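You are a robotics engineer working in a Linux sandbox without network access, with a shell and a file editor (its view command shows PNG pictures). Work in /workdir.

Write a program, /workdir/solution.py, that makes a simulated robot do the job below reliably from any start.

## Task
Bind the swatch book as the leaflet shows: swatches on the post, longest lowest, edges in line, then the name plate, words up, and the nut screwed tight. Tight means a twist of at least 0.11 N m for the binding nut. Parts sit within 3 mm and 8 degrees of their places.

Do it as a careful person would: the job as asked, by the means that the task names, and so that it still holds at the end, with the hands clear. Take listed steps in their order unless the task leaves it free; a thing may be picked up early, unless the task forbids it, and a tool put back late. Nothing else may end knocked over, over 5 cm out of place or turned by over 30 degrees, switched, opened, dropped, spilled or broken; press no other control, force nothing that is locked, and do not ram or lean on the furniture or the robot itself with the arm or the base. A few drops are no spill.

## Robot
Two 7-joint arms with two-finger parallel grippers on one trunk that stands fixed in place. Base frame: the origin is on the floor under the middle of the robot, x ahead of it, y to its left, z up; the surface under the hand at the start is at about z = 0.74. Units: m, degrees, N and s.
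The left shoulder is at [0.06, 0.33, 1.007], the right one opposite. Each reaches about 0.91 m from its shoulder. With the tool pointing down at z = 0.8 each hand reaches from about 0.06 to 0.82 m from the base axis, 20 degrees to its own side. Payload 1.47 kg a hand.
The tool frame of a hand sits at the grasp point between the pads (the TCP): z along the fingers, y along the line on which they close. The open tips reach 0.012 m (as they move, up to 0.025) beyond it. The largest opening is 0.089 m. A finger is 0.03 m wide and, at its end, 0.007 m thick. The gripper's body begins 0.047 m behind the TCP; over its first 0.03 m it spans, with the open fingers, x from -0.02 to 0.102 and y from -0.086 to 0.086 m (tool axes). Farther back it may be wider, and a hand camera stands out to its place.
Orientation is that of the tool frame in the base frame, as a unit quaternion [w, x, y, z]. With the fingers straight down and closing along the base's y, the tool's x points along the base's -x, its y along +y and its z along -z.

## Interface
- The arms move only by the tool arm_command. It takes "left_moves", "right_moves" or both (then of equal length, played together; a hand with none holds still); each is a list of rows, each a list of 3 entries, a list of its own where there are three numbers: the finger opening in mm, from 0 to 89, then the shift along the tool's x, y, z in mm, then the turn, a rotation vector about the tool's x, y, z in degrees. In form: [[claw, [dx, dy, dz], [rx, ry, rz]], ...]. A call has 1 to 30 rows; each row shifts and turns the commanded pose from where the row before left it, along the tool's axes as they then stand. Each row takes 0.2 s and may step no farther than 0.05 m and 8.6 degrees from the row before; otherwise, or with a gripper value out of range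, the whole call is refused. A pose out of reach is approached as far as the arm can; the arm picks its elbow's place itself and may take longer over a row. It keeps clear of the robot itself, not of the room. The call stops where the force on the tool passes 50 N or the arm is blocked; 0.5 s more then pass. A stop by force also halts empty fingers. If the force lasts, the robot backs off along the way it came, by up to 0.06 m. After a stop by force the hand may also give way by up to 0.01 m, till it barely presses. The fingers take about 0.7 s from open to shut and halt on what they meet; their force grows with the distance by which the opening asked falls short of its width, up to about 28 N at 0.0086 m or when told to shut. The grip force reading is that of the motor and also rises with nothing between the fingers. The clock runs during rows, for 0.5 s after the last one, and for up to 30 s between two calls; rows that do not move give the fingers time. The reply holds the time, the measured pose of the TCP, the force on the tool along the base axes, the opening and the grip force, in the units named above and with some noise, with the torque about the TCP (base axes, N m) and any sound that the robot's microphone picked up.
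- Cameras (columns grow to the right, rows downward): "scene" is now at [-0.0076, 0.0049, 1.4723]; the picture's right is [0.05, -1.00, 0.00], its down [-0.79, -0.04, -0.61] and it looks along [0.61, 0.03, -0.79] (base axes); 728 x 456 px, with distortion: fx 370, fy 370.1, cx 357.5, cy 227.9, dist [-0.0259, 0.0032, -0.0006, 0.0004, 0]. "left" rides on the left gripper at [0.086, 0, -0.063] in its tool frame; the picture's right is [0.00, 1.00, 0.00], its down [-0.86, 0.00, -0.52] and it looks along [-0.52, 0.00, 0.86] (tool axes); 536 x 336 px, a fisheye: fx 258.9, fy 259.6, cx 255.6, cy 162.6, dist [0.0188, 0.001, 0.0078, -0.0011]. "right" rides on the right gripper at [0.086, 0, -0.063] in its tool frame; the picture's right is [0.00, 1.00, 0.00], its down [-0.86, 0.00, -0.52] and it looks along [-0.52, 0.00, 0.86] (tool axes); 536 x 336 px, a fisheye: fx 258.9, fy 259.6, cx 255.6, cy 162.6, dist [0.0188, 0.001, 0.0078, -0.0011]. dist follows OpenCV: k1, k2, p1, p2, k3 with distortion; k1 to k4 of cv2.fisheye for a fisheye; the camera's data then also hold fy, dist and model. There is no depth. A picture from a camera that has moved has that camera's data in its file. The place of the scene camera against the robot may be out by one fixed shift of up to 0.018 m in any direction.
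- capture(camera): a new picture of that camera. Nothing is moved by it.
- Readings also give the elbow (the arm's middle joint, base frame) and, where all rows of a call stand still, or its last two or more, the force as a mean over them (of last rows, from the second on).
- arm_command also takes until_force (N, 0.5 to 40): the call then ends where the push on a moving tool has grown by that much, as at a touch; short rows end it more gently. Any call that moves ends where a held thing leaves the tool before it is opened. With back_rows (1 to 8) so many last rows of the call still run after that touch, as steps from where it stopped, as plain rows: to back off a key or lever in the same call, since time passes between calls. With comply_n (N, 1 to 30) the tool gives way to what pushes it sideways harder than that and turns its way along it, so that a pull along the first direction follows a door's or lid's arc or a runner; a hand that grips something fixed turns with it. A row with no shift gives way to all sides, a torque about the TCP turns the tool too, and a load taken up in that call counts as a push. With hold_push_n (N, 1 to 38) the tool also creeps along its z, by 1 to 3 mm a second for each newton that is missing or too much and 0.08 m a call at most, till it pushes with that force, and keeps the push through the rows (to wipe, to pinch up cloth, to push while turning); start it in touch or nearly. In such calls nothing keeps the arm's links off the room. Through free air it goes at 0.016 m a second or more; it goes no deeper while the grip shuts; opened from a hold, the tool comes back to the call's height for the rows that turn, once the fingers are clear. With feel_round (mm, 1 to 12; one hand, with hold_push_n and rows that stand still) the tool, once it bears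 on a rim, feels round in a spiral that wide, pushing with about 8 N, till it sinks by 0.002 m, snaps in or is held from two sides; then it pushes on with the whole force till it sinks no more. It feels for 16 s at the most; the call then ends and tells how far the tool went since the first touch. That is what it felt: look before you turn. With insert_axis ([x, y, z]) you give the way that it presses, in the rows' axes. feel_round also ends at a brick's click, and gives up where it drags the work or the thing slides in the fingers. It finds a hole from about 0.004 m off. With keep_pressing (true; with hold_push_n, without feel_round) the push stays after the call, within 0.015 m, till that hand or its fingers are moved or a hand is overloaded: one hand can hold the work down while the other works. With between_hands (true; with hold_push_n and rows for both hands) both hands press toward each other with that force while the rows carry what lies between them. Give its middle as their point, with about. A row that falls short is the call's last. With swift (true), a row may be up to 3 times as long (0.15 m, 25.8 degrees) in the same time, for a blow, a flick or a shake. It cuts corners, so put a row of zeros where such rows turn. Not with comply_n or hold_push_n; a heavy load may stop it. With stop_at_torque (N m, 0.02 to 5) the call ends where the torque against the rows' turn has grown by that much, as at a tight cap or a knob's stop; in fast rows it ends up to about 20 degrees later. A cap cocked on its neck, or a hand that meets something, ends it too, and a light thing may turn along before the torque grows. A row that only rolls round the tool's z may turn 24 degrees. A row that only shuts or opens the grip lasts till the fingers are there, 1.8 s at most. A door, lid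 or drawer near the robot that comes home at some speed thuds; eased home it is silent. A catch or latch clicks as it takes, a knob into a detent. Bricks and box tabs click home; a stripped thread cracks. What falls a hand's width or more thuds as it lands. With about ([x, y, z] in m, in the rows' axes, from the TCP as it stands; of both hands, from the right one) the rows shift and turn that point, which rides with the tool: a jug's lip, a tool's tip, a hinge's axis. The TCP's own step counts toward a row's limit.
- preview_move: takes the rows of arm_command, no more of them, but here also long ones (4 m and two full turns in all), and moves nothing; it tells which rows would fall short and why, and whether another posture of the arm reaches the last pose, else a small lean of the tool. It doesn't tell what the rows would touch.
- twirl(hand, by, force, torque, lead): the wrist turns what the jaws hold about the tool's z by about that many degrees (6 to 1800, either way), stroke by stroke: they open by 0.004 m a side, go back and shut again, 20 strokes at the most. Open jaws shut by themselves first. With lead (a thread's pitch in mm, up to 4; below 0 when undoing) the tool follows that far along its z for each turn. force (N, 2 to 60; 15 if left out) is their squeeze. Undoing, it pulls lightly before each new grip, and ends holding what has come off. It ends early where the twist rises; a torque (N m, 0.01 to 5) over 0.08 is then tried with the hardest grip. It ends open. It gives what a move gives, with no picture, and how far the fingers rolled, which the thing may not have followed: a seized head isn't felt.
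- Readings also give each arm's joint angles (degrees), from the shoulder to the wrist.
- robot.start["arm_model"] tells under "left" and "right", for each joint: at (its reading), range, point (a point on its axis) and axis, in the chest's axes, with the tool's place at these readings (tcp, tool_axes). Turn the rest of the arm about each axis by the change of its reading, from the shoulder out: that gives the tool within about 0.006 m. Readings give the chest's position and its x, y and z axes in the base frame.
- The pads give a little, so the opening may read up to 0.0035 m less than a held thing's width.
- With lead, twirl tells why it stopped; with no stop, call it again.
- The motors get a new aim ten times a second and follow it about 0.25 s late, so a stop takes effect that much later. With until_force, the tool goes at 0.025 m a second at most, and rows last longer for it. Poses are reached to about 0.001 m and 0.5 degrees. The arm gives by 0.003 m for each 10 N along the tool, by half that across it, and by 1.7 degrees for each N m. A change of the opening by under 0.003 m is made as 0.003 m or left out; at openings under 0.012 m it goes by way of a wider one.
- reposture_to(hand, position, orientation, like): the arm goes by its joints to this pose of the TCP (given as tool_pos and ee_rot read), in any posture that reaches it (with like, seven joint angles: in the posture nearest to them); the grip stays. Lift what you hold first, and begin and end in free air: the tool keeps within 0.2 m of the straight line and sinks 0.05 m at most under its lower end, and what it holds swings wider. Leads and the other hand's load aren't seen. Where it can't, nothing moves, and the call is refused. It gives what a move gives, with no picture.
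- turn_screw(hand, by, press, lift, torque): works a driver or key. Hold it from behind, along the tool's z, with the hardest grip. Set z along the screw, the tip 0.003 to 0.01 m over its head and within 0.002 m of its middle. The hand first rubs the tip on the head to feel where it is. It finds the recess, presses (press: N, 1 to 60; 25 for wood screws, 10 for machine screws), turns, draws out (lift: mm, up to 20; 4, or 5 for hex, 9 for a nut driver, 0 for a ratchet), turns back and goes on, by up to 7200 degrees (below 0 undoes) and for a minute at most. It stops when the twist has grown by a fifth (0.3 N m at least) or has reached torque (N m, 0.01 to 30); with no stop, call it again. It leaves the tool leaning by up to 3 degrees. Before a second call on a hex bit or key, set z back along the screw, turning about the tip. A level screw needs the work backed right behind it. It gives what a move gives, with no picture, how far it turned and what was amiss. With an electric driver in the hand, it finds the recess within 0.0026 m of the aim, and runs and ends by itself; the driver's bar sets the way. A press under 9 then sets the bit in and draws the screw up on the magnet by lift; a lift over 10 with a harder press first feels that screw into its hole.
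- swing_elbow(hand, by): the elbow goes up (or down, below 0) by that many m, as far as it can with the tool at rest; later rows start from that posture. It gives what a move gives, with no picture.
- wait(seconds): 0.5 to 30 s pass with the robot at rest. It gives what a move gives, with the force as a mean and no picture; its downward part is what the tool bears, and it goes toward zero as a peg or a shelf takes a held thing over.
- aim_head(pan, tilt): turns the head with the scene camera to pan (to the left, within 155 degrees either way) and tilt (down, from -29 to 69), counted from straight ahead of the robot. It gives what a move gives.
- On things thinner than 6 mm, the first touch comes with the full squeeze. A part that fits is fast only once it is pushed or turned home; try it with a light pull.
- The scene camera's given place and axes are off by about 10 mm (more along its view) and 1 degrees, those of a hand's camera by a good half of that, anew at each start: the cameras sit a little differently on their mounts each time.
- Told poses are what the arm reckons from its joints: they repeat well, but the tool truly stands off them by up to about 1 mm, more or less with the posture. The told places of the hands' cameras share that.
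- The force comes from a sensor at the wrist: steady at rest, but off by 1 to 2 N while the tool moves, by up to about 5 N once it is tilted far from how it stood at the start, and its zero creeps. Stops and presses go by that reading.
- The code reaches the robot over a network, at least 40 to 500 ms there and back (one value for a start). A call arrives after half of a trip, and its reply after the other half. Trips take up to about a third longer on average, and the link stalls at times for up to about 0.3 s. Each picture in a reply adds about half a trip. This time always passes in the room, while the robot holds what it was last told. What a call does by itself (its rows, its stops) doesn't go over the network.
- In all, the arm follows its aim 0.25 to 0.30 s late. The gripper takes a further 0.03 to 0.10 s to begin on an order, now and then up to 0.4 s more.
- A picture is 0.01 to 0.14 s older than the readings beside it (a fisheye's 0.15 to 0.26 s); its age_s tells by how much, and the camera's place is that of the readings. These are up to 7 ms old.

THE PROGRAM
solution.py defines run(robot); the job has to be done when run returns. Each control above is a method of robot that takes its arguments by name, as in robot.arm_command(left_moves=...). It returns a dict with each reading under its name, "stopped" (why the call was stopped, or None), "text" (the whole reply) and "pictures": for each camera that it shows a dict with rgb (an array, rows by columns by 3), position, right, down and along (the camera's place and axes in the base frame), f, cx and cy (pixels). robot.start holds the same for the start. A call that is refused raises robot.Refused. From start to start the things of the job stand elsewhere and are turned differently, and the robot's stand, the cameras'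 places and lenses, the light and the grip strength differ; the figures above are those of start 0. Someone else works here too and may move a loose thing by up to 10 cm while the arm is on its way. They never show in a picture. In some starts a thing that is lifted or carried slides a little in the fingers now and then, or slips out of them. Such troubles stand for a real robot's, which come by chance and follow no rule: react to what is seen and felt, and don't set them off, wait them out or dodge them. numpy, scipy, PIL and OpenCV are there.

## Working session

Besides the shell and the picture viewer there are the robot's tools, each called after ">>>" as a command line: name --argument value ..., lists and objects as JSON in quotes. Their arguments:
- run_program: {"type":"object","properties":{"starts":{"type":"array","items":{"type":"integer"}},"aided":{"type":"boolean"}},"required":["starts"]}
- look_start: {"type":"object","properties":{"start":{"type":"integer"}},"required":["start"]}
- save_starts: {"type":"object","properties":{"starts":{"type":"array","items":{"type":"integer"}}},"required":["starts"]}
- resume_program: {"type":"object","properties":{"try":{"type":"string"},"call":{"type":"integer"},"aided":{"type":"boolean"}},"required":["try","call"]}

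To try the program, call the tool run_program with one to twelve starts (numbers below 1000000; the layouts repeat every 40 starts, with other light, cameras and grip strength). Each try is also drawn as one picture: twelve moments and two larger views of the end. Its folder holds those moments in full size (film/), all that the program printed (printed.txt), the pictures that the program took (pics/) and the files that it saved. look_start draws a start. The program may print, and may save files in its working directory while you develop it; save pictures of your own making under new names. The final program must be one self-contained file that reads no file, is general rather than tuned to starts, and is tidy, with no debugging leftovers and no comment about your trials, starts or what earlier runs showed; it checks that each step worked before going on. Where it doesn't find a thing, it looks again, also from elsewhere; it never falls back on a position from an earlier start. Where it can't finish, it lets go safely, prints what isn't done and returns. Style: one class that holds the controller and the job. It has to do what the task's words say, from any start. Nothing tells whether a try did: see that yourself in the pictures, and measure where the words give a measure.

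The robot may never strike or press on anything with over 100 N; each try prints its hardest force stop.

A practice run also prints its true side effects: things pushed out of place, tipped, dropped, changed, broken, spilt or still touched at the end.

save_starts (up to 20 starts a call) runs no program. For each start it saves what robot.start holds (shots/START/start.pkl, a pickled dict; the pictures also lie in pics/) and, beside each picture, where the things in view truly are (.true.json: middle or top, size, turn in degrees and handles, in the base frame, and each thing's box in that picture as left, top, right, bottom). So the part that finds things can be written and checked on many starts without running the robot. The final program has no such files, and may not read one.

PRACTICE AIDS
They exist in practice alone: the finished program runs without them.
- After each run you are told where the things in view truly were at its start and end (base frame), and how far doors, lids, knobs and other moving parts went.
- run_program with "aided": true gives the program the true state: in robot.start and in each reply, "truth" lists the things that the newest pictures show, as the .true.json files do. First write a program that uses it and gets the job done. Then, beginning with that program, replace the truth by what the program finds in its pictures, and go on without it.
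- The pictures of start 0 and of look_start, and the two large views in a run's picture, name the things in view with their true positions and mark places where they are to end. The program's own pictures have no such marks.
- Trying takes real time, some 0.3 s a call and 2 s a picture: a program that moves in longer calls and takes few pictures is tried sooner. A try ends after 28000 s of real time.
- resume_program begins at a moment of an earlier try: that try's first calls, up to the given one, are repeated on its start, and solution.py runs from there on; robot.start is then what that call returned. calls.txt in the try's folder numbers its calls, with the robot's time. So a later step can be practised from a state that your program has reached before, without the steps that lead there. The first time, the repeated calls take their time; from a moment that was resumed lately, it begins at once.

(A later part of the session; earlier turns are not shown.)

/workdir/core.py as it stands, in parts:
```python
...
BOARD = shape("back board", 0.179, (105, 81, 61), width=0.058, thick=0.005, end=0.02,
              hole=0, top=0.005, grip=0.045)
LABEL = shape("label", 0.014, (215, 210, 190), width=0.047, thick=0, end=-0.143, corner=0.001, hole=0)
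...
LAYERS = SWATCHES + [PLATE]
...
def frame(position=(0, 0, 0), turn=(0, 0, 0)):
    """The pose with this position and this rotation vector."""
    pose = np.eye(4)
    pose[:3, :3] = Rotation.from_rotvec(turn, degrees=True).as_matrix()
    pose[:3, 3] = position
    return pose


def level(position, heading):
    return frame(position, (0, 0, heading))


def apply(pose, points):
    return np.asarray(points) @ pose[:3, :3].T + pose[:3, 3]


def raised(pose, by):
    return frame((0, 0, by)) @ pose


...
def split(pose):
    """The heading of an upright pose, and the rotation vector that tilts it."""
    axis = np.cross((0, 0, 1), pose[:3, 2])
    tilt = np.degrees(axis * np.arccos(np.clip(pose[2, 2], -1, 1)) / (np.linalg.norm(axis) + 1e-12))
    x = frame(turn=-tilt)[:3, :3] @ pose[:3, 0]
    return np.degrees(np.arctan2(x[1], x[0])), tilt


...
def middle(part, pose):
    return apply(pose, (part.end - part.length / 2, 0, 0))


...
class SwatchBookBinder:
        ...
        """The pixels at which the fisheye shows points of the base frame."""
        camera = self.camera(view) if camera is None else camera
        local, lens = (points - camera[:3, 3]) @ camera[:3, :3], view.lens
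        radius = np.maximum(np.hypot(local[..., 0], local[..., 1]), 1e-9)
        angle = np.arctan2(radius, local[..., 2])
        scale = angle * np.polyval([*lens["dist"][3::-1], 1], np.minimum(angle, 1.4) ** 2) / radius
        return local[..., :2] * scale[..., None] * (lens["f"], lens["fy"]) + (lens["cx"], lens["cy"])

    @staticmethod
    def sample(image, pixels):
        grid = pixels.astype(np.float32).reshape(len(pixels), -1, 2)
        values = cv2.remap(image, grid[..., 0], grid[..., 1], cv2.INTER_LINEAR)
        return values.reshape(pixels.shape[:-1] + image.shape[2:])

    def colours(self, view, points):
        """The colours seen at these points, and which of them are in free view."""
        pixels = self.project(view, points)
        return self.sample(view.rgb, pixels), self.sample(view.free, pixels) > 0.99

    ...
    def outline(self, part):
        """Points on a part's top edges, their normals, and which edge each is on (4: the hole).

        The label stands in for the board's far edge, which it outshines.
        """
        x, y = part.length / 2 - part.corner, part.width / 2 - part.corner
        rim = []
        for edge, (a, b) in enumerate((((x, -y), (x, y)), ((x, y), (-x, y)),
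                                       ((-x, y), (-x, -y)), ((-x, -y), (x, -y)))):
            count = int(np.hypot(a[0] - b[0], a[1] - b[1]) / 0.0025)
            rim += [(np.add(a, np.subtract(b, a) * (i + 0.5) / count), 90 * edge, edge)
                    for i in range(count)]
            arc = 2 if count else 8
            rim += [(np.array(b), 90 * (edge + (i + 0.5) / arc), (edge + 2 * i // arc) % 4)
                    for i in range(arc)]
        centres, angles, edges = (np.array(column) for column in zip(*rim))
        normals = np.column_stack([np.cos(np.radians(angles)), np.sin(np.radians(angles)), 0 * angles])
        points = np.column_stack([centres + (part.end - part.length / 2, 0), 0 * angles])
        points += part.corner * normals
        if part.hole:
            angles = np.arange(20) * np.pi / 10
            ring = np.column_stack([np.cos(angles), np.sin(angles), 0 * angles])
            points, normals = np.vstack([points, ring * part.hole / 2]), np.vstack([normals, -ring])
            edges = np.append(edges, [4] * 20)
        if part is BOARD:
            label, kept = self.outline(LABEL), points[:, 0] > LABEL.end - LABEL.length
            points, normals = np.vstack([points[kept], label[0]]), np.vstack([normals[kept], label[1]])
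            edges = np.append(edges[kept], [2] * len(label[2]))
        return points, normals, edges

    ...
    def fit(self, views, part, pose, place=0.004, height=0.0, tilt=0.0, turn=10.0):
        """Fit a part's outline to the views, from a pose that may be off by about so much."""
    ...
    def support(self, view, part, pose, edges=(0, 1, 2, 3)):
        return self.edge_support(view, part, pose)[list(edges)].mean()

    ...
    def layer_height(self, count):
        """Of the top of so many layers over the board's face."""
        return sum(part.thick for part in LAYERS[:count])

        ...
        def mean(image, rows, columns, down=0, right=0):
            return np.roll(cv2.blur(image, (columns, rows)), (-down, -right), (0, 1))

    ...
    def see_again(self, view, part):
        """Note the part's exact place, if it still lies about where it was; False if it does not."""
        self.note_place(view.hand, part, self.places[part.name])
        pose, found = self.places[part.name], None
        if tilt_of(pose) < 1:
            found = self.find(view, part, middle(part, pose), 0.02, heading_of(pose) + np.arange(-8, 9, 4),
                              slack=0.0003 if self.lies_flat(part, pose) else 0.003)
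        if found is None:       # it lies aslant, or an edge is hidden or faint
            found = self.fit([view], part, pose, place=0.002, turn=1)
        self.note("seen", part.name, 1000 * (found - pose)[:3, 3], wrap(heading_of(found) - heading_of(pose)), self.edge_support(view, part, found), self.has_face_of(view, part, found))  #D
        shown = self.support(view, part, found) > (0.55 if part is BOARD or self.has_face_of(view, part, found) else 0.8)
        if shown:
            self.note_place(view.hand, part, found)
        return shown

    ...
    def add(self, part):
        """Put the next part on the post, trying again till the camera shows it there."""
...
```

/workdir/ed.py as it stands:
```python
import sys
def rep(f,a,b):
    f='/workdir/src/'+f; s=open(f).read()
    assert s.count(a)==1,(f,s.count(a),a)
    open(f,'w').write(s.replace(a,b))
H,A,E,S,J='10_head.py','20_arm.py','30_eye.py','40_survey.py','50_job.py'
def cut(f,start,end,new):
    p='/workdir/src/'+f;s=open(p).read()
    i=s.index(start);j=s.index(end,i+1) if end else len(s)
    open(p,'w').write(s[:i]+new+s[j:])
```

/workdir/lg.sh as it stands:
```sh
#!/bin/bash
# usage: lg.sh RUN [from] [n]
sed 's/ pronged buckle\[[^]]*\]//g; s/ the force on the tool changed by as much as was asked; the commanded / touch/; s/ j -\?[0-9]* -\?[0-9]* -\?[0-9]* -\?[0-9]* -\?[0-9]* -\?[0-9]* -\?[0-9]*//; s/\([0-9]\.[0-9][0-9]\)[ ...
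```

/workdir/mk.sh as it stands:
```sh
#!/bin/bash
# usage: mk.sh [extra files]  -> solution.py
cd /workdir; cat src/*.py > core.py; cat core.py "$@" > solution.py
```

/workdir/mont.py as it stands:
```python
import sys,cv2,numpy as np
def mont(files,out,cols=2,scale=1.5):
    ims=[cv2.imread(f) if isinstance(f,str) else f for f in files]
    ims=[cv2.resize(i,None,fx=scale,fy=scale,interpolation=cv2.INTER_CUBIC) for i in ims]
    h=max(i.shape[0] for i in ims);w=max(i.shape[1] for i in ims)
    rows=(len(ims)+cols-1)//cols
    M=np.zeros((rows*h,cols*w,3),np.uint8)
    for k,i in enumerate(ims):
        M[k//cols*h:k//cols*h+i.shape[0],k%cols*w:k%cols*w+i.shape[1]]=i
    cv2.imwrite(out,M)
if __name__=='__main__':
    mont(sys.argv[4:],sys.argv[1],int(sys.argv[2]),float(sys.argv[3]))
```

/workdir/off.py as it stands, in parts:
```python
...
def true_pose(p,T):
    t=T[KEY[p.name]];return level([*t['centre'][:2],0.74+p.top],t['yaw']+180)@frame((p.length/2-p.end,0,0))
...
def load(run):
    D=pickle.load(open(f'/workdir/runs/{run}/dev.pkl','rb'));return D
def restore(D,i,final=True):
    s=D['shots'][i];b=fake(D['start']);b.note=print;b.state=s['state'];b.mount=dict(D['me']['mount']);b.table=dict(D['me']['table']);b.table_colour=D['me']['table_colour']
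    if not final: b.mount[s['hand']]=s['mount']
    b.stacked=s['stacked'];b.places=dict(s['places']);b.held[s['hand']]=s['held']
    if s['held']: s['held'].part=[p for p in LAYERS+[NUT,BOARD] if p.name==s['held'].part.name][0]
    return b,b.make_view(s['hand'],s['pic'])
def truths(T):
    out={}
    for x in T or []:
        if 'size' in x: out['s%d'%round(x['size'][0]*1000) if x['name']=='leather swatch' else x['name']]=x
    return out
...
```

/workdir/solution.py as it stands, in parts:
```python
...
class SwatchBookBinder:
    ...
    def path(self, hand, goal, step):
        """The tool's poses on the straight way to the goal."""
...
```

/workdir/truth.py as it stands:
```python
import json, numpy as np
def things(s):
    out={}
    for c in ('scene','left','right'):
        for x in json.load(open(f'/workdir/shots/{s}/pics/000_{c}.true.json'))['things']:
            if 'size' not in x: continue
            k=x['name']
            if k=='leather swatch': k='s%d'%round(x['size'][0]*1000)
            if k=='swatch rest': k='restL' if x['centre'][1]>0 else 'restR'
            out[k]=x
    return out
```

```bash
cd /workdir && grep -l "twirl" runs/*/solution.py | head; grep -h "twirl" runs/*/calls.txt | head; python3 - <<'EOF'
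import pickle,sys
sys.path.insert(0,'.')
from off import *
D=load('032_start52')
for x in D['shots'][-1]['truth']:
    if x['name'] in('binding nut','back board'): print(x)
for i,s in enumerate(D['shots']):
    T=truths(s['truth'])
    if i>8 and 's154' in T and 'back board' in T: print(i,s['tag'],T['s154']['centre'],T['s154']['yaw'],T['back board']['centre'],T['back board']['yaw'])
EOF
./lg.sh 032_start52 500 20 | grep -v stroke;  ./lg.sh 032_start46 562 30
```

```text
runs/014_start0/solution.py
runs/015_start0/solution.py
293 604.6 s twirl
291 624.5 s twirl
293 673.5 s twirl
295 722.2 s twirl
297 770.5 s twirl
{'name': 'back board', 'centre': [0.558, -0.042, 0.762], 'size': [0.179, 0.058, 0.044], 'yaw': -75.0, 'tilt': 0, 'foot_top_z': [0.74, 0.784]}
{'name': 'binding nut', 'centre': [0.539, 0.026, 0.779], 'size': [0.025, 0.025, 0.013], 'yaw': -86.0, 'tilt': 0, 'foot_top_z': [0.773, 0.786]}
9 take_stock/survey/look_at [0.643, -0.281, 0.758] -95.0 [0.649, -0.075, 0.762] -44.0
10 take_stock/survey/look_at [0.643, -0.281, 0.758] -95.0 [0.649, -0.075, 0.762] -44.0
11 take_stock/survey/look_at [0.643, -0.281, 0.758] -95.0 [0.649, -0.075, 0.762] -44.0
12 pick/inspect/look_at [0.643, -0.281, 0.758] -95.0 [0.649, -0.075, 0.762] -44.0
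13 bring_book/inspect/look_at [0.643, -0.281, 0.758] -95.0 [0.556, -0.043, 0.762] -74.0
14 run/add/pick [0.643, -0.281, 0.758] -95.0 [0.556, -0.043, 0.762] -74.0
15 run/add/thread [0.563, -0.089, 0.807] -75.0 [0.556, -0.043, 0.762] -74.0
16 add/inspect/look_at [0.553, -0.034, 0.746] -74.0 [0.556, -0.043, 0.762] -74.0
17 run/add/pick [0.553, -0.034, 0.746] -74.0 [0.556, -0.043, 0.762] -74.0
18 run/add/thread [0.553, -0.034, 0.746] -74.0 [0.556, -0.043, 0.762] -74.0
19 add/inspect/look_at [0.554, -0.034, 0.746] -74.0 [0.556, -0.043, 0.762] -74.0
20 run/add/pick [0.554, -0.034, 0.746] -74.0 [0.556, -0.043, 0.762] -74.0
21 run/add/thread [0.554, -0.034, 0.746] -74.0 [0.556, -0.043, 0.762] -74.0
22 add/inspect/look_at [0.554, -0.034, 0.746] -74.0 [0.556, -0.043, 0.762] -74.0
23 run/add/pick [0.554, -0.034, 0.746] -74.0 [0.556, -0.043, 0.762] -74.0
24 run/add/thread [0.554, -0.034, 0.746] -74.0 [0.556, -0.043, 0.762] -74.0
25 add/inspect/look_at [0.555, -0.034, 0.746] -74.0 [0.556, -0.043, 0.762] -75.0
26 run/add/pick [0.555, -0.034, 0.746] -74.0 [0.556, -0.043, 0.762] -75.0
27 run/add/thread [0.555, -0.034, 0.746] -74.0 [0.556, -0.043, 0.762] -75.0
28 run/add/thread [0.555, -0.034, 0.746] -74.0 [0.556, -0.043, 0.762] -75.0
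29 add/inspect/look_at [0.555, -0.034, 0.746] -74.0 [0.556, -0.043, 0.762] -75.0
30 run/add/pick [0.555, -0.034, 0.746] -74.0 [0.556, -0.043, 0.762] -75.0
31 run/add/thread [0.555, -0.034, 0.746] -74.0 [0.556, -0.043, 0.762] -75.0
32 add/inspect/look_at [0.555, -0.034, 0.746] -74.0 [0.556, -0.043, 0.762] -75.0
33 run/add/pick [0.555, -0.034, 0.746] -74.0 [0.556, -0.043, 0.762] -75.0
34 run/add/thread [0.555, -0.034, 0.746] -74.0 [0.556, -0.043, 0.762] -75.0
35 add/inspect/look_at [0.555, -0.034, 0.746] -74.0 [0.556, -0.043, 0.762] -75.0
36 run/add/pick [0.555, -0.034, 0.746] -74.0 [0.556, -0.043, 0.762] -75.0
37 run/add/thread [0.555, -0.034, 0.746] -74.0 [0.556, -0.043, 0.762] -75.0
38 add/inspect/look_at [0.555, -0.034, 0.746] -74.0 [0.556, -0.043, 0.762] -75.0
39 run/add/pick [0.555, -0.034, 0.746] -74.0 [0.556, -0.043, 0.762] -75.0
40 run/add/thread [0.555, -0.034, 0.746] -74.0 [0.556, -0.043, 0.762] -75.0
41 add/inspect/look_at [0.555, -0.034, 0.746] -74.0 [0.557, -0.043, 0.762] -75.0
42 run/add/pick [0.555, -0.034, 0.746] -74.0 [0.557, -0.043, 0.762] -75.0
43 run/add/thread [0.555, -0.034, 0.746] -74.0 [0.557, -0.043, 0.762] -75.0
44 add/inspect/look_at [0.554, -0.033, 0.746] -74.0 [0.556, -0.043, 0.762] -74.0
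45 bind/inspect/look_at [0.554, -0.033, 0.746] -74.0 [0.556, -0.043, 0.762] -74.0
46 bind/inspect/look_at [0.556, -0.033, 0.746] -72.0 [0.556, -0.042, 0.762] -75.0
47 run/bind/screw [0.556, -0.033, 0.746] -72.0 [0.557, -0.042, 0.762] -75.0
48 bind/inspect/look_at [0.558, -0.033, 0.746] -72.0 [0.558, -0.042, 0.762] -75.0
501 hover [ 0.06 -0.4  15.81]
503 through 3.9886 [-0.01 -0.5   8.71] [0.3, 0.0, -0.1]
505 threaded binding nut 0.0248
510 look 44 right add/inspect/look_at binding nut[537, 25, 785, -60, 0]
510 seen back board [-0.57  0.47 -0.  ] 0.1911 [0.68 0.52 1.   0.53 0.  ] True
510 nut [ 0.36 -0.61  1.89] [1. 1. 1. 1. 1.] 0.7393
517 look 45 left bind/inspect/look_at
517 seen back board [-0.47 -0.02 -0.  ] -0.3498 [0.9  0.49 1.   0.54 0.  ] True
534 squared 0.0497 [ 0.57 -0.05  1.3 ] [1.6, -0.3, 3.2]
539 look 46 left bind/inspect/look_at s141[552, -26, 749, -75, 0]
539 seen back board [-0.52  1.34 -0.06] 0.2749 [0.79 0.54 1.   0.88 0.  ] True
539 nut [ 1.1  -0.88  1.36] [1. 1. 1. 1. 1.] 0.7221
554 stop right lower  touch F [0.5, -1.1, -0.2] p [0.5772, -0.1215, 0.7713]
554 steady 0.0011 0.4284 True [ 1.19 -0.41 -0.2 ] [21.2, 28.3, -5.1, 119.2, 74.3, 31.2, -118.3]
555 look 47 left run/bind/screw
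555 nut [ 1.5  -1.02  6.31] [0.6  0.88 1.   1.   1.  ] 0.6643
562 look 42 left add/inspect/look_at name plate[493, 6, 770, 20, 0]
562 seen back board [ 0.32  1.03 -0.23] 0.0084 [1.   0.61 1.   0.84 0.  ] True
562 grasp binding nut left at [0. 0.] -15 bites [10.7 10.7] slant 0 tilt 0 True
569 look 43 left run/add/pick
569 seen binding nut [-1.1   0.49  0.01] 0.0 [1. 1. 1. 1. 1.] True
575 stop left lower  touch F [-0.1, 0.4, 0.6] p [0.7204, 0.1544, 0.7769]
575 at pick [0.31 0.03 9.44] [0. 0.] -15 bites [10.7 10.7]
575 PICK MISSED binding nut 0.0364
581 look 44 left pick/locate/look_at
583 look 45 left locate/confirm/look_at
589 look 46 left locate/confirm/look_at
589 confirm binding nut [720.81 154.4  753.84] -0.0049 1.9074 [1. 1. 1. 1.] [1. 1. 1. 1.] [np.True_, np.True_] True
589 grasp binding nut left at [0. 0.] 0 bites [10.7 10.7] slant 0 tilt 0 True
594 look 47 left run/add/pick
594 seen binding nut [-0.08 -0.18 -0.02] 0.0049 [1. 1. 1. 1. 1.] True
600 stop left lower  touch F [-0.5, 0.6, 0.7] p [0.7214, 0.1538, 0.7774]
600 at pick [ 0.67 -0.42  9.94] [0. 0.] 0 bites [10.7 10.7]
600 PICK MISSED binding nut 0.0364
605 look 48 left pick/locate/look_at
607 look 49 left locate/confirm/look_at
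613 look 50 left locate/confirm/look_at
613 confirm binding nut [720.92 154.35 753.67] -0.002 0.9251 [1. 1. 1. 1.] [1. 1. 1. 1.] [np.True_, np.True_] True
613 grasp binding nut left at [0. 0.] -30 bites [10.7 10.7] slant 0 tilt 0 True
618 look 51 left run/add/pick
618 seen binding nut [-0.66  0.18  0.03] 0.002 [1. 1. 1. 1. 1.] True
624 at pick [ 0.64  1.07 -0.46] [0. 0.] -30 bites [10.7 10.7]
626 gripped binding nut 0.0244 24.2 [ 0.09  1.42 13.5 ] [-0.2, 0.3, 1.0] height 0.061
633 look 52 left run/add/thread binding nut[502, 85, 806, 33, 0]
633 held [-0.13  0.99  0.02] [1. 0. 1. 0. 1.]
633 post [-0.6   0.15] 37.10 0.7695 [98.78 79.22 34.62]
```

```bash
cd /workdir && grep -h "squared" runs/032_*/dev.txt runs/028_*/dev.txt | cut -c1-100; python3 - <<'EOF'
from off import *
D=load('032_start46')
print(D['me']['far'], D['me']['area'].min(0))
names=set()
for s in D['shots']:
    for x in s['truth']:
        if x['name'] not in names and 'mailer' not in x['name']: names.add(x['name']); print(x)
ims=[cv2.resize(D['shots'][i]['pic']['rgb'][...,::-1],None,fx=1,fy=1) for i in (43,44,46,51)]
cv2.imwrite('v/a.png',np.vstack([np.hstack(ims[:2]),np.hstack(ims[2:])]))
EOF
```

```text
610 squared 0.0495 [-0.37 -0.39  0.2 ] [0.2, 0.2, 0.1]
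683 squared 0.0496 [-0.8  -0.58  1.  ] [0.2, -0.6, 3.1]
673 squared 0.0496 [0.29 0.38 0.1 ] [-0.5, -0.3, 2.2]
608 squared 0.0495 [-0.19  0.21  0.3 ] [-0.6, 0.2, 0.5]
655 squared 0.0495 [0.15 0.19 0.6 ] [-0.8, 0.5, 0.1]
828 squared 0.0499 [ 0.23 -0.14  0.7 ] [-0.2, 0.1, -0.3]
902 squared 0.0495 [-0.39 -0.46 -0.  ] [-0.2, 0.3, 0.0]
672 squared 0.0497 [-0.33  0.35  0.5 ] [-0.2, 0.1, 0.1]
666 squared 0.0497 [0.23 0.11 0.6 ] [-0.5, 0.2, -0.2]
641 squared 0.0496 [-0.31 -0.57  0.7 ] [0.1, 0.3, 2.2]
534 squared 0.0497 [ 0.57 -0.05  1.3 ] [1.6, -0.3, 3.2]
551 squared 0.0497 [0.4  0.03 0.1 ] [0.0, 1.0, 1.0]
647 squared 0.0496 [-0.47 -0.32  0.7 ] [-0.3, -0.4, 0.8]
695 squared 0.0496 [ 0.06 -0.57  1.04] [-0.3, 0.5, 3.0]
790 squared 0.0497 [-0.07 -0.02  0.32] [0.0, 0.1, 0.2]
592 squared 0.0496 [0.03 0.31 0.55] [0.2, -0.2, 1.3]
0.7853472260794215 [ 0.41 -0.23  0.75]
{'name': 'back board', 'centre': [0.552, 0.027, 0.762], 'size': [0.179, 0.058, 0.044], 'yaw': 19.0, 'tilt': 0, 'foot_top_z': [0.74, 0.784]}
{'name': 'leather swatch', 'centre': [0.612, -0.137, 0.758], 'size': [0.154, 0.05, 0.003], 'yaw': -93.0, 'tilt': 0, 'foot_top_z': [0.757, 0.76]}
{'name': 'name plate', 'centre': [0.534, 0.161, 0.758], 'size': [0.049, 0.05, 0.004], 'yaw': -81.0, 'tilt': 0, 'foot_top_z': [0.756, 0.76]}
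{'name': 'binding nut', 'centre': [0.721, 0.155, 0.746], 'size': [0.025, 0.025, 0.013], 'yaw': 101.0, 'tilt': 0, 'foot_top_z': [0.74, 0.753]}
{'name': 'swatch rest', 'centre': [0.628, 0.319, 0.748], 'size': [0.155, 0.28, 0.017], 'yaw': -90.0, 'tilt': 0, 'foot_top_z': [0.74, 0.757]}
{'name': 'plate block', 'centre': [0.534, 0.161, 0.748], 'size': [0.06, 0.026, 0.016], 'yaw': -81.0, 'tilt': 0, 'foot_top_z': [0.74, 0.756]}
{'name': 'pronged buckle', 'centre': [0.61, 0.67, 0.762], 'size': [0.056, 0.029, 0.009], 'yaw': -2.0, 'tilt': 0, 'foot_top_z': [0.758, 0.767]}
{'name': 'leaflet', 'centre': [0.86, -0.025, 0.873], 'size': [0.42, 0.193, 0.265], 'yaw': -89.0, 'tilt': 0, 'foot_top_z': [0.74, 1.005]}
```

View /workdir/v/a.png

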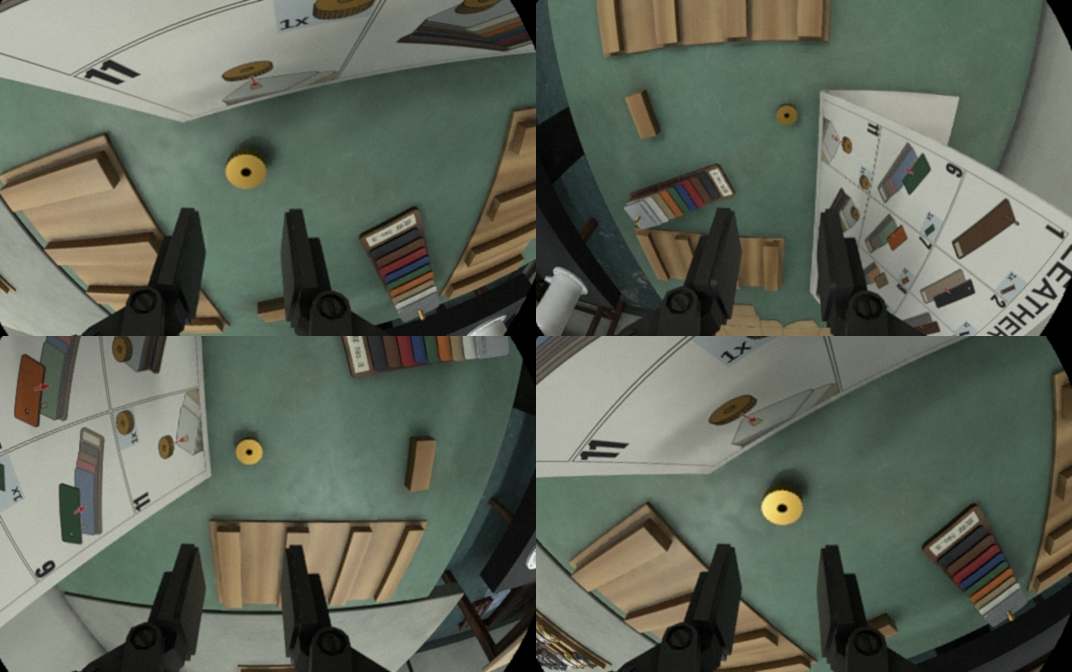

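View /workdir/runs/032_start46/film.png

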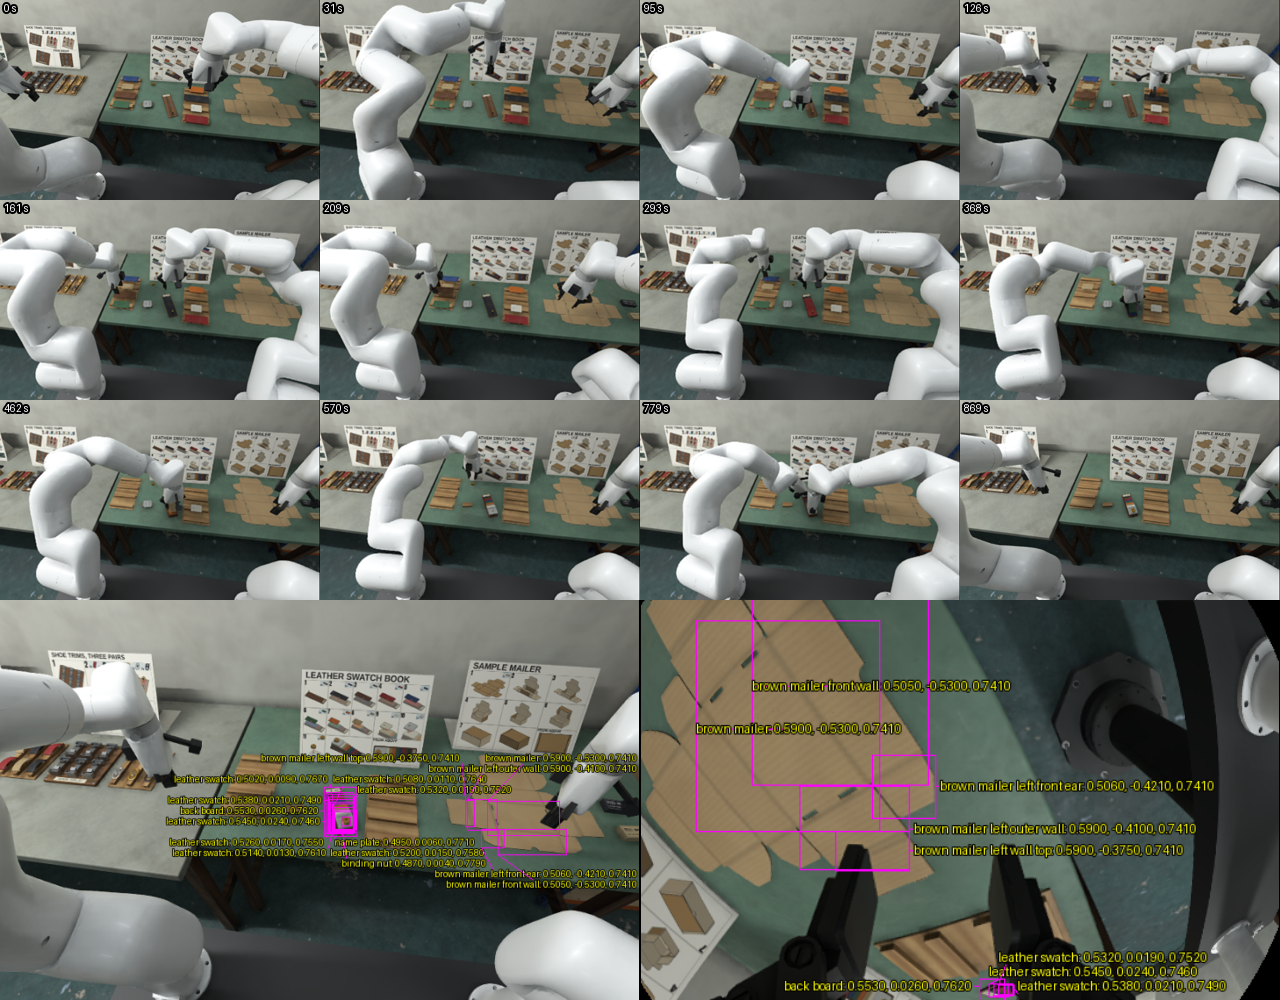

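```bash
cd /workdir && cat t_grasp.py | head -40; ls shots | wc -l; cat truth.py; python3 - <<'EOF'
from off import *
import json
out=[]
for s in range(40):
    T={}
    for f in glob.glob(f'shots/{s}/pics/*.true.json'):
        J=json.load(open(f)); J=J if isinstance(J,list) else J.get('things',J)
        for x in J:
            if 'size' in x: T[(x['name'],x['size'][0])]=x
    L=[x for k,x in T.items() if k[0]=='leaflet']
    pts=[]
    for k,x in T.items():
        if k[0] in('leather swatch','name plate','binding nut','back board'):
            P=level(x['centre'],x['yaw']);pts+=[apply(P,(a*(x['size'][0]/2+.015),b*(x['size'][1]/2+.015),0)) for a in(1,-1) for b in (1,-1)]
    pts=np.array(pts)
    out.append((s,round(pts[:,0].min(),3),round(pts[:,0].max(),3),[(round(l['centre'][0]-l['size'][1]/2,3),l['centre'][1],l['yaw']) for l in L]))
for o in out: print(*o)
EOF
```

```text
from off import *
import time
for s in range(40):
    d=pickle.load(open(f'shots/{s}/start.pkl','rb'));b=fake(d);T=things(s);out=[]
    b.note=lambda *a:out.append(a)
    for p in PARTS: b.places[p.name]=true_pose(p,T)
    b.map_work_space();g=b.better_place();o='%d t%d'%(s,out[0][3]);t=time.time()
    f=lambda x:'%s g%.0f t%.0f b%.1f s%.0f%s'%(x.hand[0],-1000*x.hold[0,3],heading_of(x.hold),1000*min(x.bites),x.slant,'' if x.ready else ' NR')
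    if g is not None:
        x=b.choose_grasp(BOARD,g,HANDS)
        st=dict(b.state);q=np.roll(Rotation.from_matrix(x.tool[:3,:3]).as_quat(),1)
        st[x.hand+'_tool_pos']=x.tool[:3,3];st[x.hand+'_ee_rot']=q;j=list(st[x.hand+'_joint angles']);j[6]=b.arms[x.hand].wrist_sense*wrap(heading_of(x.tool@FACE_DOWN)-b.bearing(x.hand,x.tool));st[x.hand+'_joint angles']=j
        b.state=st;b.set_claw=lambda *a:0;b.grip(BOARD,x,g)
        o+=' '+f(x)+' h%.0f'%(1000*b.held[x.hand].height)
        b.places[BOARD.name]=g
    o+=' | nut '+f(b.choose_grasp(NUT,None,HANDS))
    for p in LAYERS:
        x=b.choose_grasp(p,None,HANDS)
        if abs(-x.hold[0,3]-p.grip)>1e-4 or min(x.bites)<0.0058 or x.slant>0.5 or not x.ready: o+=' | '+p.name[:4]+' '+f(x)
    print(o,end=' ;; ')
40
import json, numpy as np
def things(s):
    out={}
    for c in ('scene','left','right'):
        for x in json.load(open(f'/workdir/shots/{s}/pics/000_{c}.true.json'))['things']:
            if 'size' not in x: continue
            k=x['name']
            if k=='leather swatch': k='s%d'%round(x['size'][0]*1000)
            if k=='swatch rest': k='restL' if x['centre'][1]>0 else 'restR'
            out[k]=x
    return out
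0 0.391 0.717 []
1 0.456 0.783 []
2 0.413 0.787 []
3 0.44 0.826 []
4 0.323 0.669 []
5 0.466 0.832 []
6 0.412 0.785 []
7 0.403 0.799 []
8 0.437 0.825 []
9 0.397 0.77 []
10 0.466 0.835 []
11 0.349 0.724 []
12 0.379 0.785 []
13 0.39 0.788 []
14 0.369 0.734 []
15 0.373 0.783 []
16 0.372 0.797 []
17 0.384 0.721 []
18 0.434 0.77 []
19 0.417 0.777 []
20 0.369 0.741 []
21 0.387 0.732 []
22 0.422 0.785 []
23 0.393 0.784 []
24 0.307 0.673 []
25 0.44 0.82 []
26 0.414 0.753 []
27 0.415 0.785 []
28 0.351 0.733 []
29 0.295 0.689 []
30 0.457 0.843 []
31 0.405 0.788 []
32 0.452 0.808 []
33 0.406 0.751 []
34 0.328 0.673 []
35 0.426 0.838 []
36 0.457 0.83 []
37 0.41 0.762 []
38 0.354 0.694 []
39 0.392 0.788 []
```

```bash
cd /workdir && python3 - <<'EOF'
from off import *
seen={}
for f in sorted(glob.glob('runs/0[23]*/dev.pkl')):
    run=f.split('/')[1];s=int(run.split('start')[1])%40
    if s in seen: continue
    try: D=load(run)
    except Exception as e: continue
    L={}
    for x in [y for sh in D['shots'] for y in sh['truth'] or []]:
        if x['name']=='leaflet': L[tuple(x['centre'])]=x
    if L and 'far' in D['me']:
        seen[s]=1
        print(s,round(D['me']['far'],3),[(round(l['centre'][0]-l['size'][1]/2-D['me']['far'],3),l['centre'],l['yaw'],l['size']) for l in L.values()])
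EOF
```

```text
18 0.769 [(np.float64(0.065), [0.931, 0.148, 0.873], -80.0, [0.42, 0.193, 0.265])]
3 0.824 [(np.float64(0.05), [0.971, 0.085, 0.873], -84.0, [0.42, 0.193, 0.265])]
30 0.841 [(np.float64(0.012), [0.949, -0.113, 0.873], -88.0, [0.42, 0.193, 0.265])]
2 0.786 [(np.float64(0.031), [0.914, 0.046, 0.873], -93.0, [0.42, 0.193, 0.265])]
25 0.82 [(np.float64(0.023), [0.939, -0.115, 0.873], -91.0, [0.42, 0.193, 0.265])]
39 0.784 [(np.float64(0.042), [0.922, -0.054, 0.873], -81.0, [0.42, 0.193, 0.265])]
8 0.824 [(np.float64(-0.017), [0.903, -0.071, 0.873], -89.0, [0.42, 0.193, 0.265])]
7 0.798 [(np.float64(0.04), [0.935, -0.038, 0.873], -100.0, [0.42, 0.193, 0.265])]
1 0.782 [(np.float64(0.026), [0.905, 0.034, 0.873], -86.0, [0.42, 0.193, 0.265])]
4 0.67 [(np.float64(0.021), [0.787, -0.037, 0.873], -85.0, [0.42, 0.193, 0.265])]
6 0.785 [(np.float64(-0.022), [0.86, -0.025, 0.873], -89.0, [0.42, 0.193, 0.265])]
9 0.77 [(np.float64(0.047), [0.914, 0.032, 0.873], -100.0, [0.42, 0.193, 0.265])]
10 0.835 [(np.float64(0.032), [0.964, -0.079, 0.873], -92.0, [0.42, 0.193, 0.265])]
11 0.723 [(np.float64(0.028), [0.848, -0.082, 0.873], -86.0, [0.42, 0.193, 0.265])]
12 0.785 [(np.float64(0.033), [0.914, 0.001, 0.873], -88.0, [0.42, 0.193, 0.265])]
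13 0.789 [(np.float64(0.048), [0.933, 0.008, 0.873], -102.0, [0.42, 0.193, 0.265])]
14 0.734 [(np.float64(0.046), [0.877, -0.03, 0.873], -80.0, [0.42, 0.193, 0.265])]
```

```bash
cd /workdir && ./mk.sh && python3 - <<'EOF'
from off import *
ims=[]
for run,i in (('032_start52',45),('032_start52',46),('032_start52',48),('032_start47',-4),('032_start47',-1),('032_start44',-1)):
    D=load(run);b,v=restore(D,i);b.note=lambda *a:0;b.see_again(v,BOARD)
    book=b.places[BOARD.name]
    X,Y=np.meshgrid(np.arange(.025,-.165,-.0003),np.arange(.04,-.04,-.0003),indexing='ij')
    rgb,_=b.colours(v,apply(book,np.dstack([X,Y,X*0+.003])))
    ims.append(np.clip(rgb[...,::-1]*1.5,0,255).astype(np.uint8))
cv2.imwrite('v/a.png',np.hstack(ims))
EOF
./lg.sh 032_start47 590 200 | grep "nut\|bound\|look"
```

```text
593 look 47 left add/inspect/look_at s154[618, -37, 746, -88, 0] s63[617, 8, 767, -88, 0] binding nut[616, 23, 785, 67, 0]
593 nut [0.59 3.45 2.19] [1. 1. 1. 1. 1.] 0.7729
595 look 48 left bind/inspect/look_at
613 look 49 left bind/inspect/look_at
613 nut [-0.43  3.45  2.04] [1. 1. 1. 1. 1.] 0.7842
631 look 50 left run/bind/screw
631 nut [-0.62  3.96  6.32] [0.64 0.95 0.88 1.   1.  ] 0.7428
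639 look 51 left bind/inspect/look_at
639 nut [-0.33  3.28  2.11] [1. 1. 1. 1. 1.] 0.7812
639 bound 0 0.0021 []
641 look 52 left bind/inspect/look_at
660 look 53 left bind/inspect/look_at
660 nut [-0.74  3.45  2.25] [1. 1. 1. 1. 1.] 0.8027
677 look 54 left run/bind/screw
677 nut [-0.15  3.7   6.42] [0.56 0.78 1.   1.   1.  ] 0.7384
814 look 55 left bind/inspect/look_at back board[619, -46, 762, -88, 0] s141[619, -30, 749, -88, 0] s89[618, -4, 761, -88, 0] name plate[617, 16, 771, -88, 0] binding nut[617, 24, 779, 53, 0
814 nut [-0.47  4.    0.08] [1. 1. 1. 1. 1.] 0.7556
814 bound 0.17 None []
817 look 56 left bind/inspect/look_at
832 look 57 left bind/inspect/look_at
832 nut [-0.48  3.57  0.11] [1. 1. 1. 1. 1.] 0.7379
849 look 58 left run/bind/screw
849 nut [-0.35  3.93  0.58] [0.81 0.78 1.   1.   1.  ] 0.7797
886 look 59 left bind/inspect/look_at s128[620, -24, 752, -89, 0] s102[620, -12, 758, -89, 0] binding nut[619, 24, 779, 49, 0]
886 nut [-0.33  4.06  0.4 ] [1. 1. 1. 1. 1.] 0.7551
886 bound 0.25 None []
888 look 60 left bind/inspect/look_at
907 look 61 left bind/inspect/look_at
907 nut [-0.42  3.83  0.16] [1. 1. 1. 1. 1.] 0.7636
924 look 62 left run/bind/screw
924 nut [-0.14  3.69  0.46] [0.87 0.87 1.   1.   1.  ] 0.7852
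953 look 63 left bind/inspect/look_at
953 nut [-0.43  3.71  2.17] [1. 1. 1. 1. 1.] 0.7372
953 bound 0.17 0.0022 []
```

View /workdir/v/a.png

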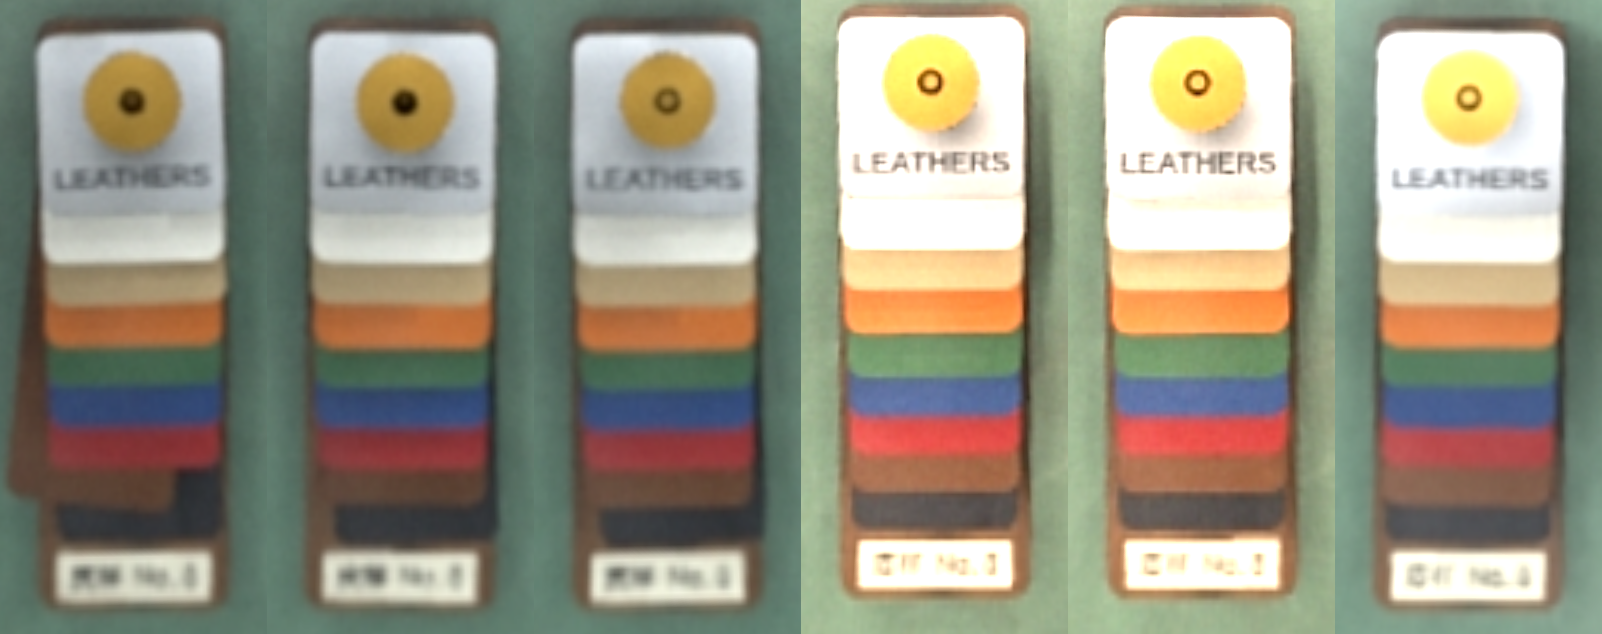

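```bash
cd /workdir && cat > t_book.py <<'EOF'
from off import *
runs=[f.split('/')[1] for f in sorted(glob.glob('runs/0[23]*/dev.pkl')) if f.split('/')[1][:3] in ('028','032','033','034','035')] if len(sys.argv)<2 else sys.argv[1:]
for run in runs:
    D=load(run);out=[]
    for i,s in enumerate(D['shots']):
        if 'inspect' not in s['tag']: continue
        b,v=restore(D,i);b.note=lambda *a:0
        T=truths(s['truth'])
        if 'back board' not in T: continue
        t=true_pose(BOARD,T)
        b.places[BOARD.name]=t@level(np.r_[np.random.default_rng(i).normal(0,.002,2),0],0)
        ok=b.see_again(v,BOARD)
        e=np.linalg.inv(t)@b.places[BOARD.name]
        m=1000*(middle(BOARD,e)-middle(BOARD,np.eye(4)))
        out.append('%s%+.0f,%+.0f'%('' if ok else '!',m[0],m[1]))
    print(run,' '.join(out))
EOF
export OMP_NUM_THREADS=1 OPENBLAS_NUM_THREADS=1; python3 t_book.py
```

```text
028_start18 +2,+0 +0,-1 -4,-0 +0,-1 -0,-0 +1,-1 -4,-1 -4,-0 +0,-0 +0,-0 +1,-1 +1,-1 +1,-1 -4,-1 +0,-0
028_start3 -0,-1 -0,+0 +0,-1 +0,-0 +1,-0 +1,-1 +1,-0 +0,+0 -0,-1 +1,+0 +1,-0 +0,-0 +0,-0 -4,-1 -1,-1 +0,-0
028_start30 +1,-1 +0,-1 +0,-1 +1,-0 +0,-1 +1,+0 +1,-0 +0,-1 +1,+1 +1,-1 +1,-1 +1,-0 +0,-0 +1,-1 +1,-1
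032_start41 -1,-0 +0,+1 +0,+0 +1,-1 +0,-0 +0,-0 -3,-1 +0,+0 +1,-1 +0,+1 +0,-0 +1,-0 +1,-1 +1,+1 +1,+0
032_start44 +0,+0 +0,+0 +0,-0 +1,+1 +1,+1 +0,+1 +2,+1 +1,+0 +0,+1 +1,-0 +1,+1 +0,+1 +0,+0 +1,+1 +0,+1
032_start46 +2,+1 +0,+0 +2,+1 +1,+0 +1,+1 +2,+2 +1,+1 +2,+2 +1,+1 -0,+0 +1,+1 +1,+1 +1,-0
032_start47 +1,+0 +1,-1 +1,-1 +1,-0 +1,-0 +1,-1 +1,-0 +1,-0 +1,-1 +1,-1 +1,-1 -3,-1 +2,+1 +1,+0 +1,-1 +1,+0 +1,-0 +1,-6 +1,-0 +1,+0 +0,+2 -3,-1 +1,-1 +1,+3
032_start49 +0,-1 -0,-1 +0,-1 +1,-1 +0,-0 -0,-1 +1,-1 +1,-0 -0,-1 +1,+0 +1,-1 +1,-1 +1,-0 +1,-0 +1,+0
032_start50 +1,-0 +0,+0 +1,+0 +1,+1 +1,-0 +1,-0 +1,+1 +0,+0 +1,+1 +0,+0 +0,-0 +1,+1 +1,+1 +1,+1 +1,+1
032_start51 -0,+1 -0,+0 -0,-0 +0,+1 -0,+1 +1,+1 +0,+0 -1,+0 +0,+0 -0,-0 -0,-0 +1,+0 +1,+0 +1,+0 +1,+0
032_start52 +1,+1 +1,+2 +0,-0 +1,+1 +0,-0 +1,+1 +1,+0 +0,+1 +1,+1 -0,-1 -4,+1 +1,+0 +1,-2 +1,+1 +1,+1
032_start53 +0,-0 +1,-0 -0,-1 +0,-0 +1,-0 +0,+0 +1,-0 +0,-0 +0,-0 +0,-0 +0,-0 +1,+0 +1,+0 +1,-0 +1,+0
032_start54 -0,+1 -1,+1 -0,+1 +1,-1 +0,+0 +1,+0 +1,+1 +1,+1 +0,-0 +0,+0 -1,+1 +1,+1 +1,-1 -0,-1 -0,-0
```

```bash
cd /workdir && cat > e1.py <<'EOF'
from ed import *
rep(E,'''    @staticmethod
    def turned_over(part, pose):''','''    def fit_book(self, view, pose):
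        """Fit the board from several starts: its edges are easily taken for the layers' beside them."""
        def shown(option):
            ends = [self.support(view, part, raised(option, self.layer_height(index + 1)), [2])
                    for index, part in enumerate(LAYERS[:self.stacked])]
            return self.support(view, BOARD, option) + np.mean([self.support(view, LABEL, option)] * 3 + ends)

        return max((self.fit([view], BOARD, pose @ frame((x, y, 0)), place=0.002, turn=1)
                    for x in (-0.004, 0, 0.004) for y in (-0.004, 0, 0.004)), key=shown)

    @staticmethod
    def turned_over(part, pose):''')
rep(S,'''        if found is None:       # it lies aslant, or an edge is hidden or faint
''','''        if part is BOARD:
            found = self.fit_book(view, pose if found is None else found)
        elif found is None:     # it lies aslant, or an edge is hidden or faint
''')
EOF
python3 e1.py && ./mk.sh; export OMP_NUM_THREADS=1 OPENBLAS_NUM_THREADS=1; time python3 t_book.py
```

```text
028_start18 +2,+0 +0,-1 +0,-0 +0,-1 -0,-0 +1,-1 +0,-1 +1,-1 +0,-0 +0,-0 +1,-1 +1,-1 +1,-1 +1,-1 +0,-0
028_start3 -0,-1 -0,+0 +0,-1 +0,-0 +1,-0 +1,-1 +1,-0 +0,+0 -0,-0 +1,+0 +1,-0 +0,-0 +0,-0 +0,-1 -0,-1 +0,-1
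028_start30 +1,-1 +0,-1 +0,-1 +1,-0 +0,-1 +1,+0 +1,-0 +0,-1 +1,+1 +1,-1 +1,-1 +1,-0 +0,-0 +1,-1 +1,-1
032_start41 -0,-0 +0,+1 +0,+0 -3,-1 +0,-0 +0,-0 +1,-1 +0,+0 +1,-0 +0,+1 +0,-0 +1,-0 +1,-1 +1,+1 +1,+0
032_start44 +0,+0 +0,+0 +0,-0 +1,+1 +1,+1 +0,+1 +2,+1 +1,+0 +0,+1 +1,-0 +1,+1 +0,+1 +0,+0 +1,+1 +0,+1
032_start46 +2,+1 +0,+0 +2,+1 +1,+0 +1,+1 +2,-0 +1,+1 +2,+2 +1,+1 -0,+0 +1,+1 +1,+1 +1,-0
032_start47 +1,+0 +0,-1 +1,-1 +1,-0 +1,-0 +1,-1 +1,-0 +1,-0 +1,-1 +1,-1 +1,-1 +1,-1 +2,-1 +1,-1 +1,-1 +1,-0 +1,+0 +1,-1 +1,-0 +1,+0 +0,-1 +1,-1 +1,-1 +1,+0
032_start49 +0,-1 -0,-1 +0,-1 +1,-1 +0,-0 -0,-1 +1,-1 +1,-0 -0,-1 +1,+0 +1,-1 +1,-1 +1,+0 +1,-0 +1,+0
032_start50 +1,-0 +0,+0 +1,+0 +1,+1 +1,-0 +1,-0 +1,+1 +0,+0 +1,+1 +1,+0 +0,-0 +1,+1 +1,+1 +1,+1 +1,+1
032_start51 -0,+1 -0,+0 -0,-0 +0,+1 -0,+1 +1,+1 +0,+0 -1,+0 +0,+0 -0,-0 -0,-0 +1,+0 +1,+0 +1,+0 +1,+0
032_start52 +1,+1 +1,+2 +0,-0 +1,+1 +0,-0 +1,+1 +1,+0 +0,-1 +1,+1 -0,-1 +0,+1 +1,+1 +1,+2 +1,+1 +1,+1
032_start53 +0,-0 +1,-0 -0,-1 +0,-0 +1,-0 +0,+0 +1,-0 +0,-0 +0,-0 -0,-0 +0,-0 +1,+0 +1,+0 +1,-0 +1,+0
032_start54 -0,+1 -1,+1 -0,+1 +1,-1 +0,+0 +1,+0 +1,+1 +1,+1 +0,+0 +0,+0 -1,+1 +1,+1 +1,-1 -0,-1 -0,-0
real	1m12.531s
user	1m12.213s
sys	0m0.209s
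```

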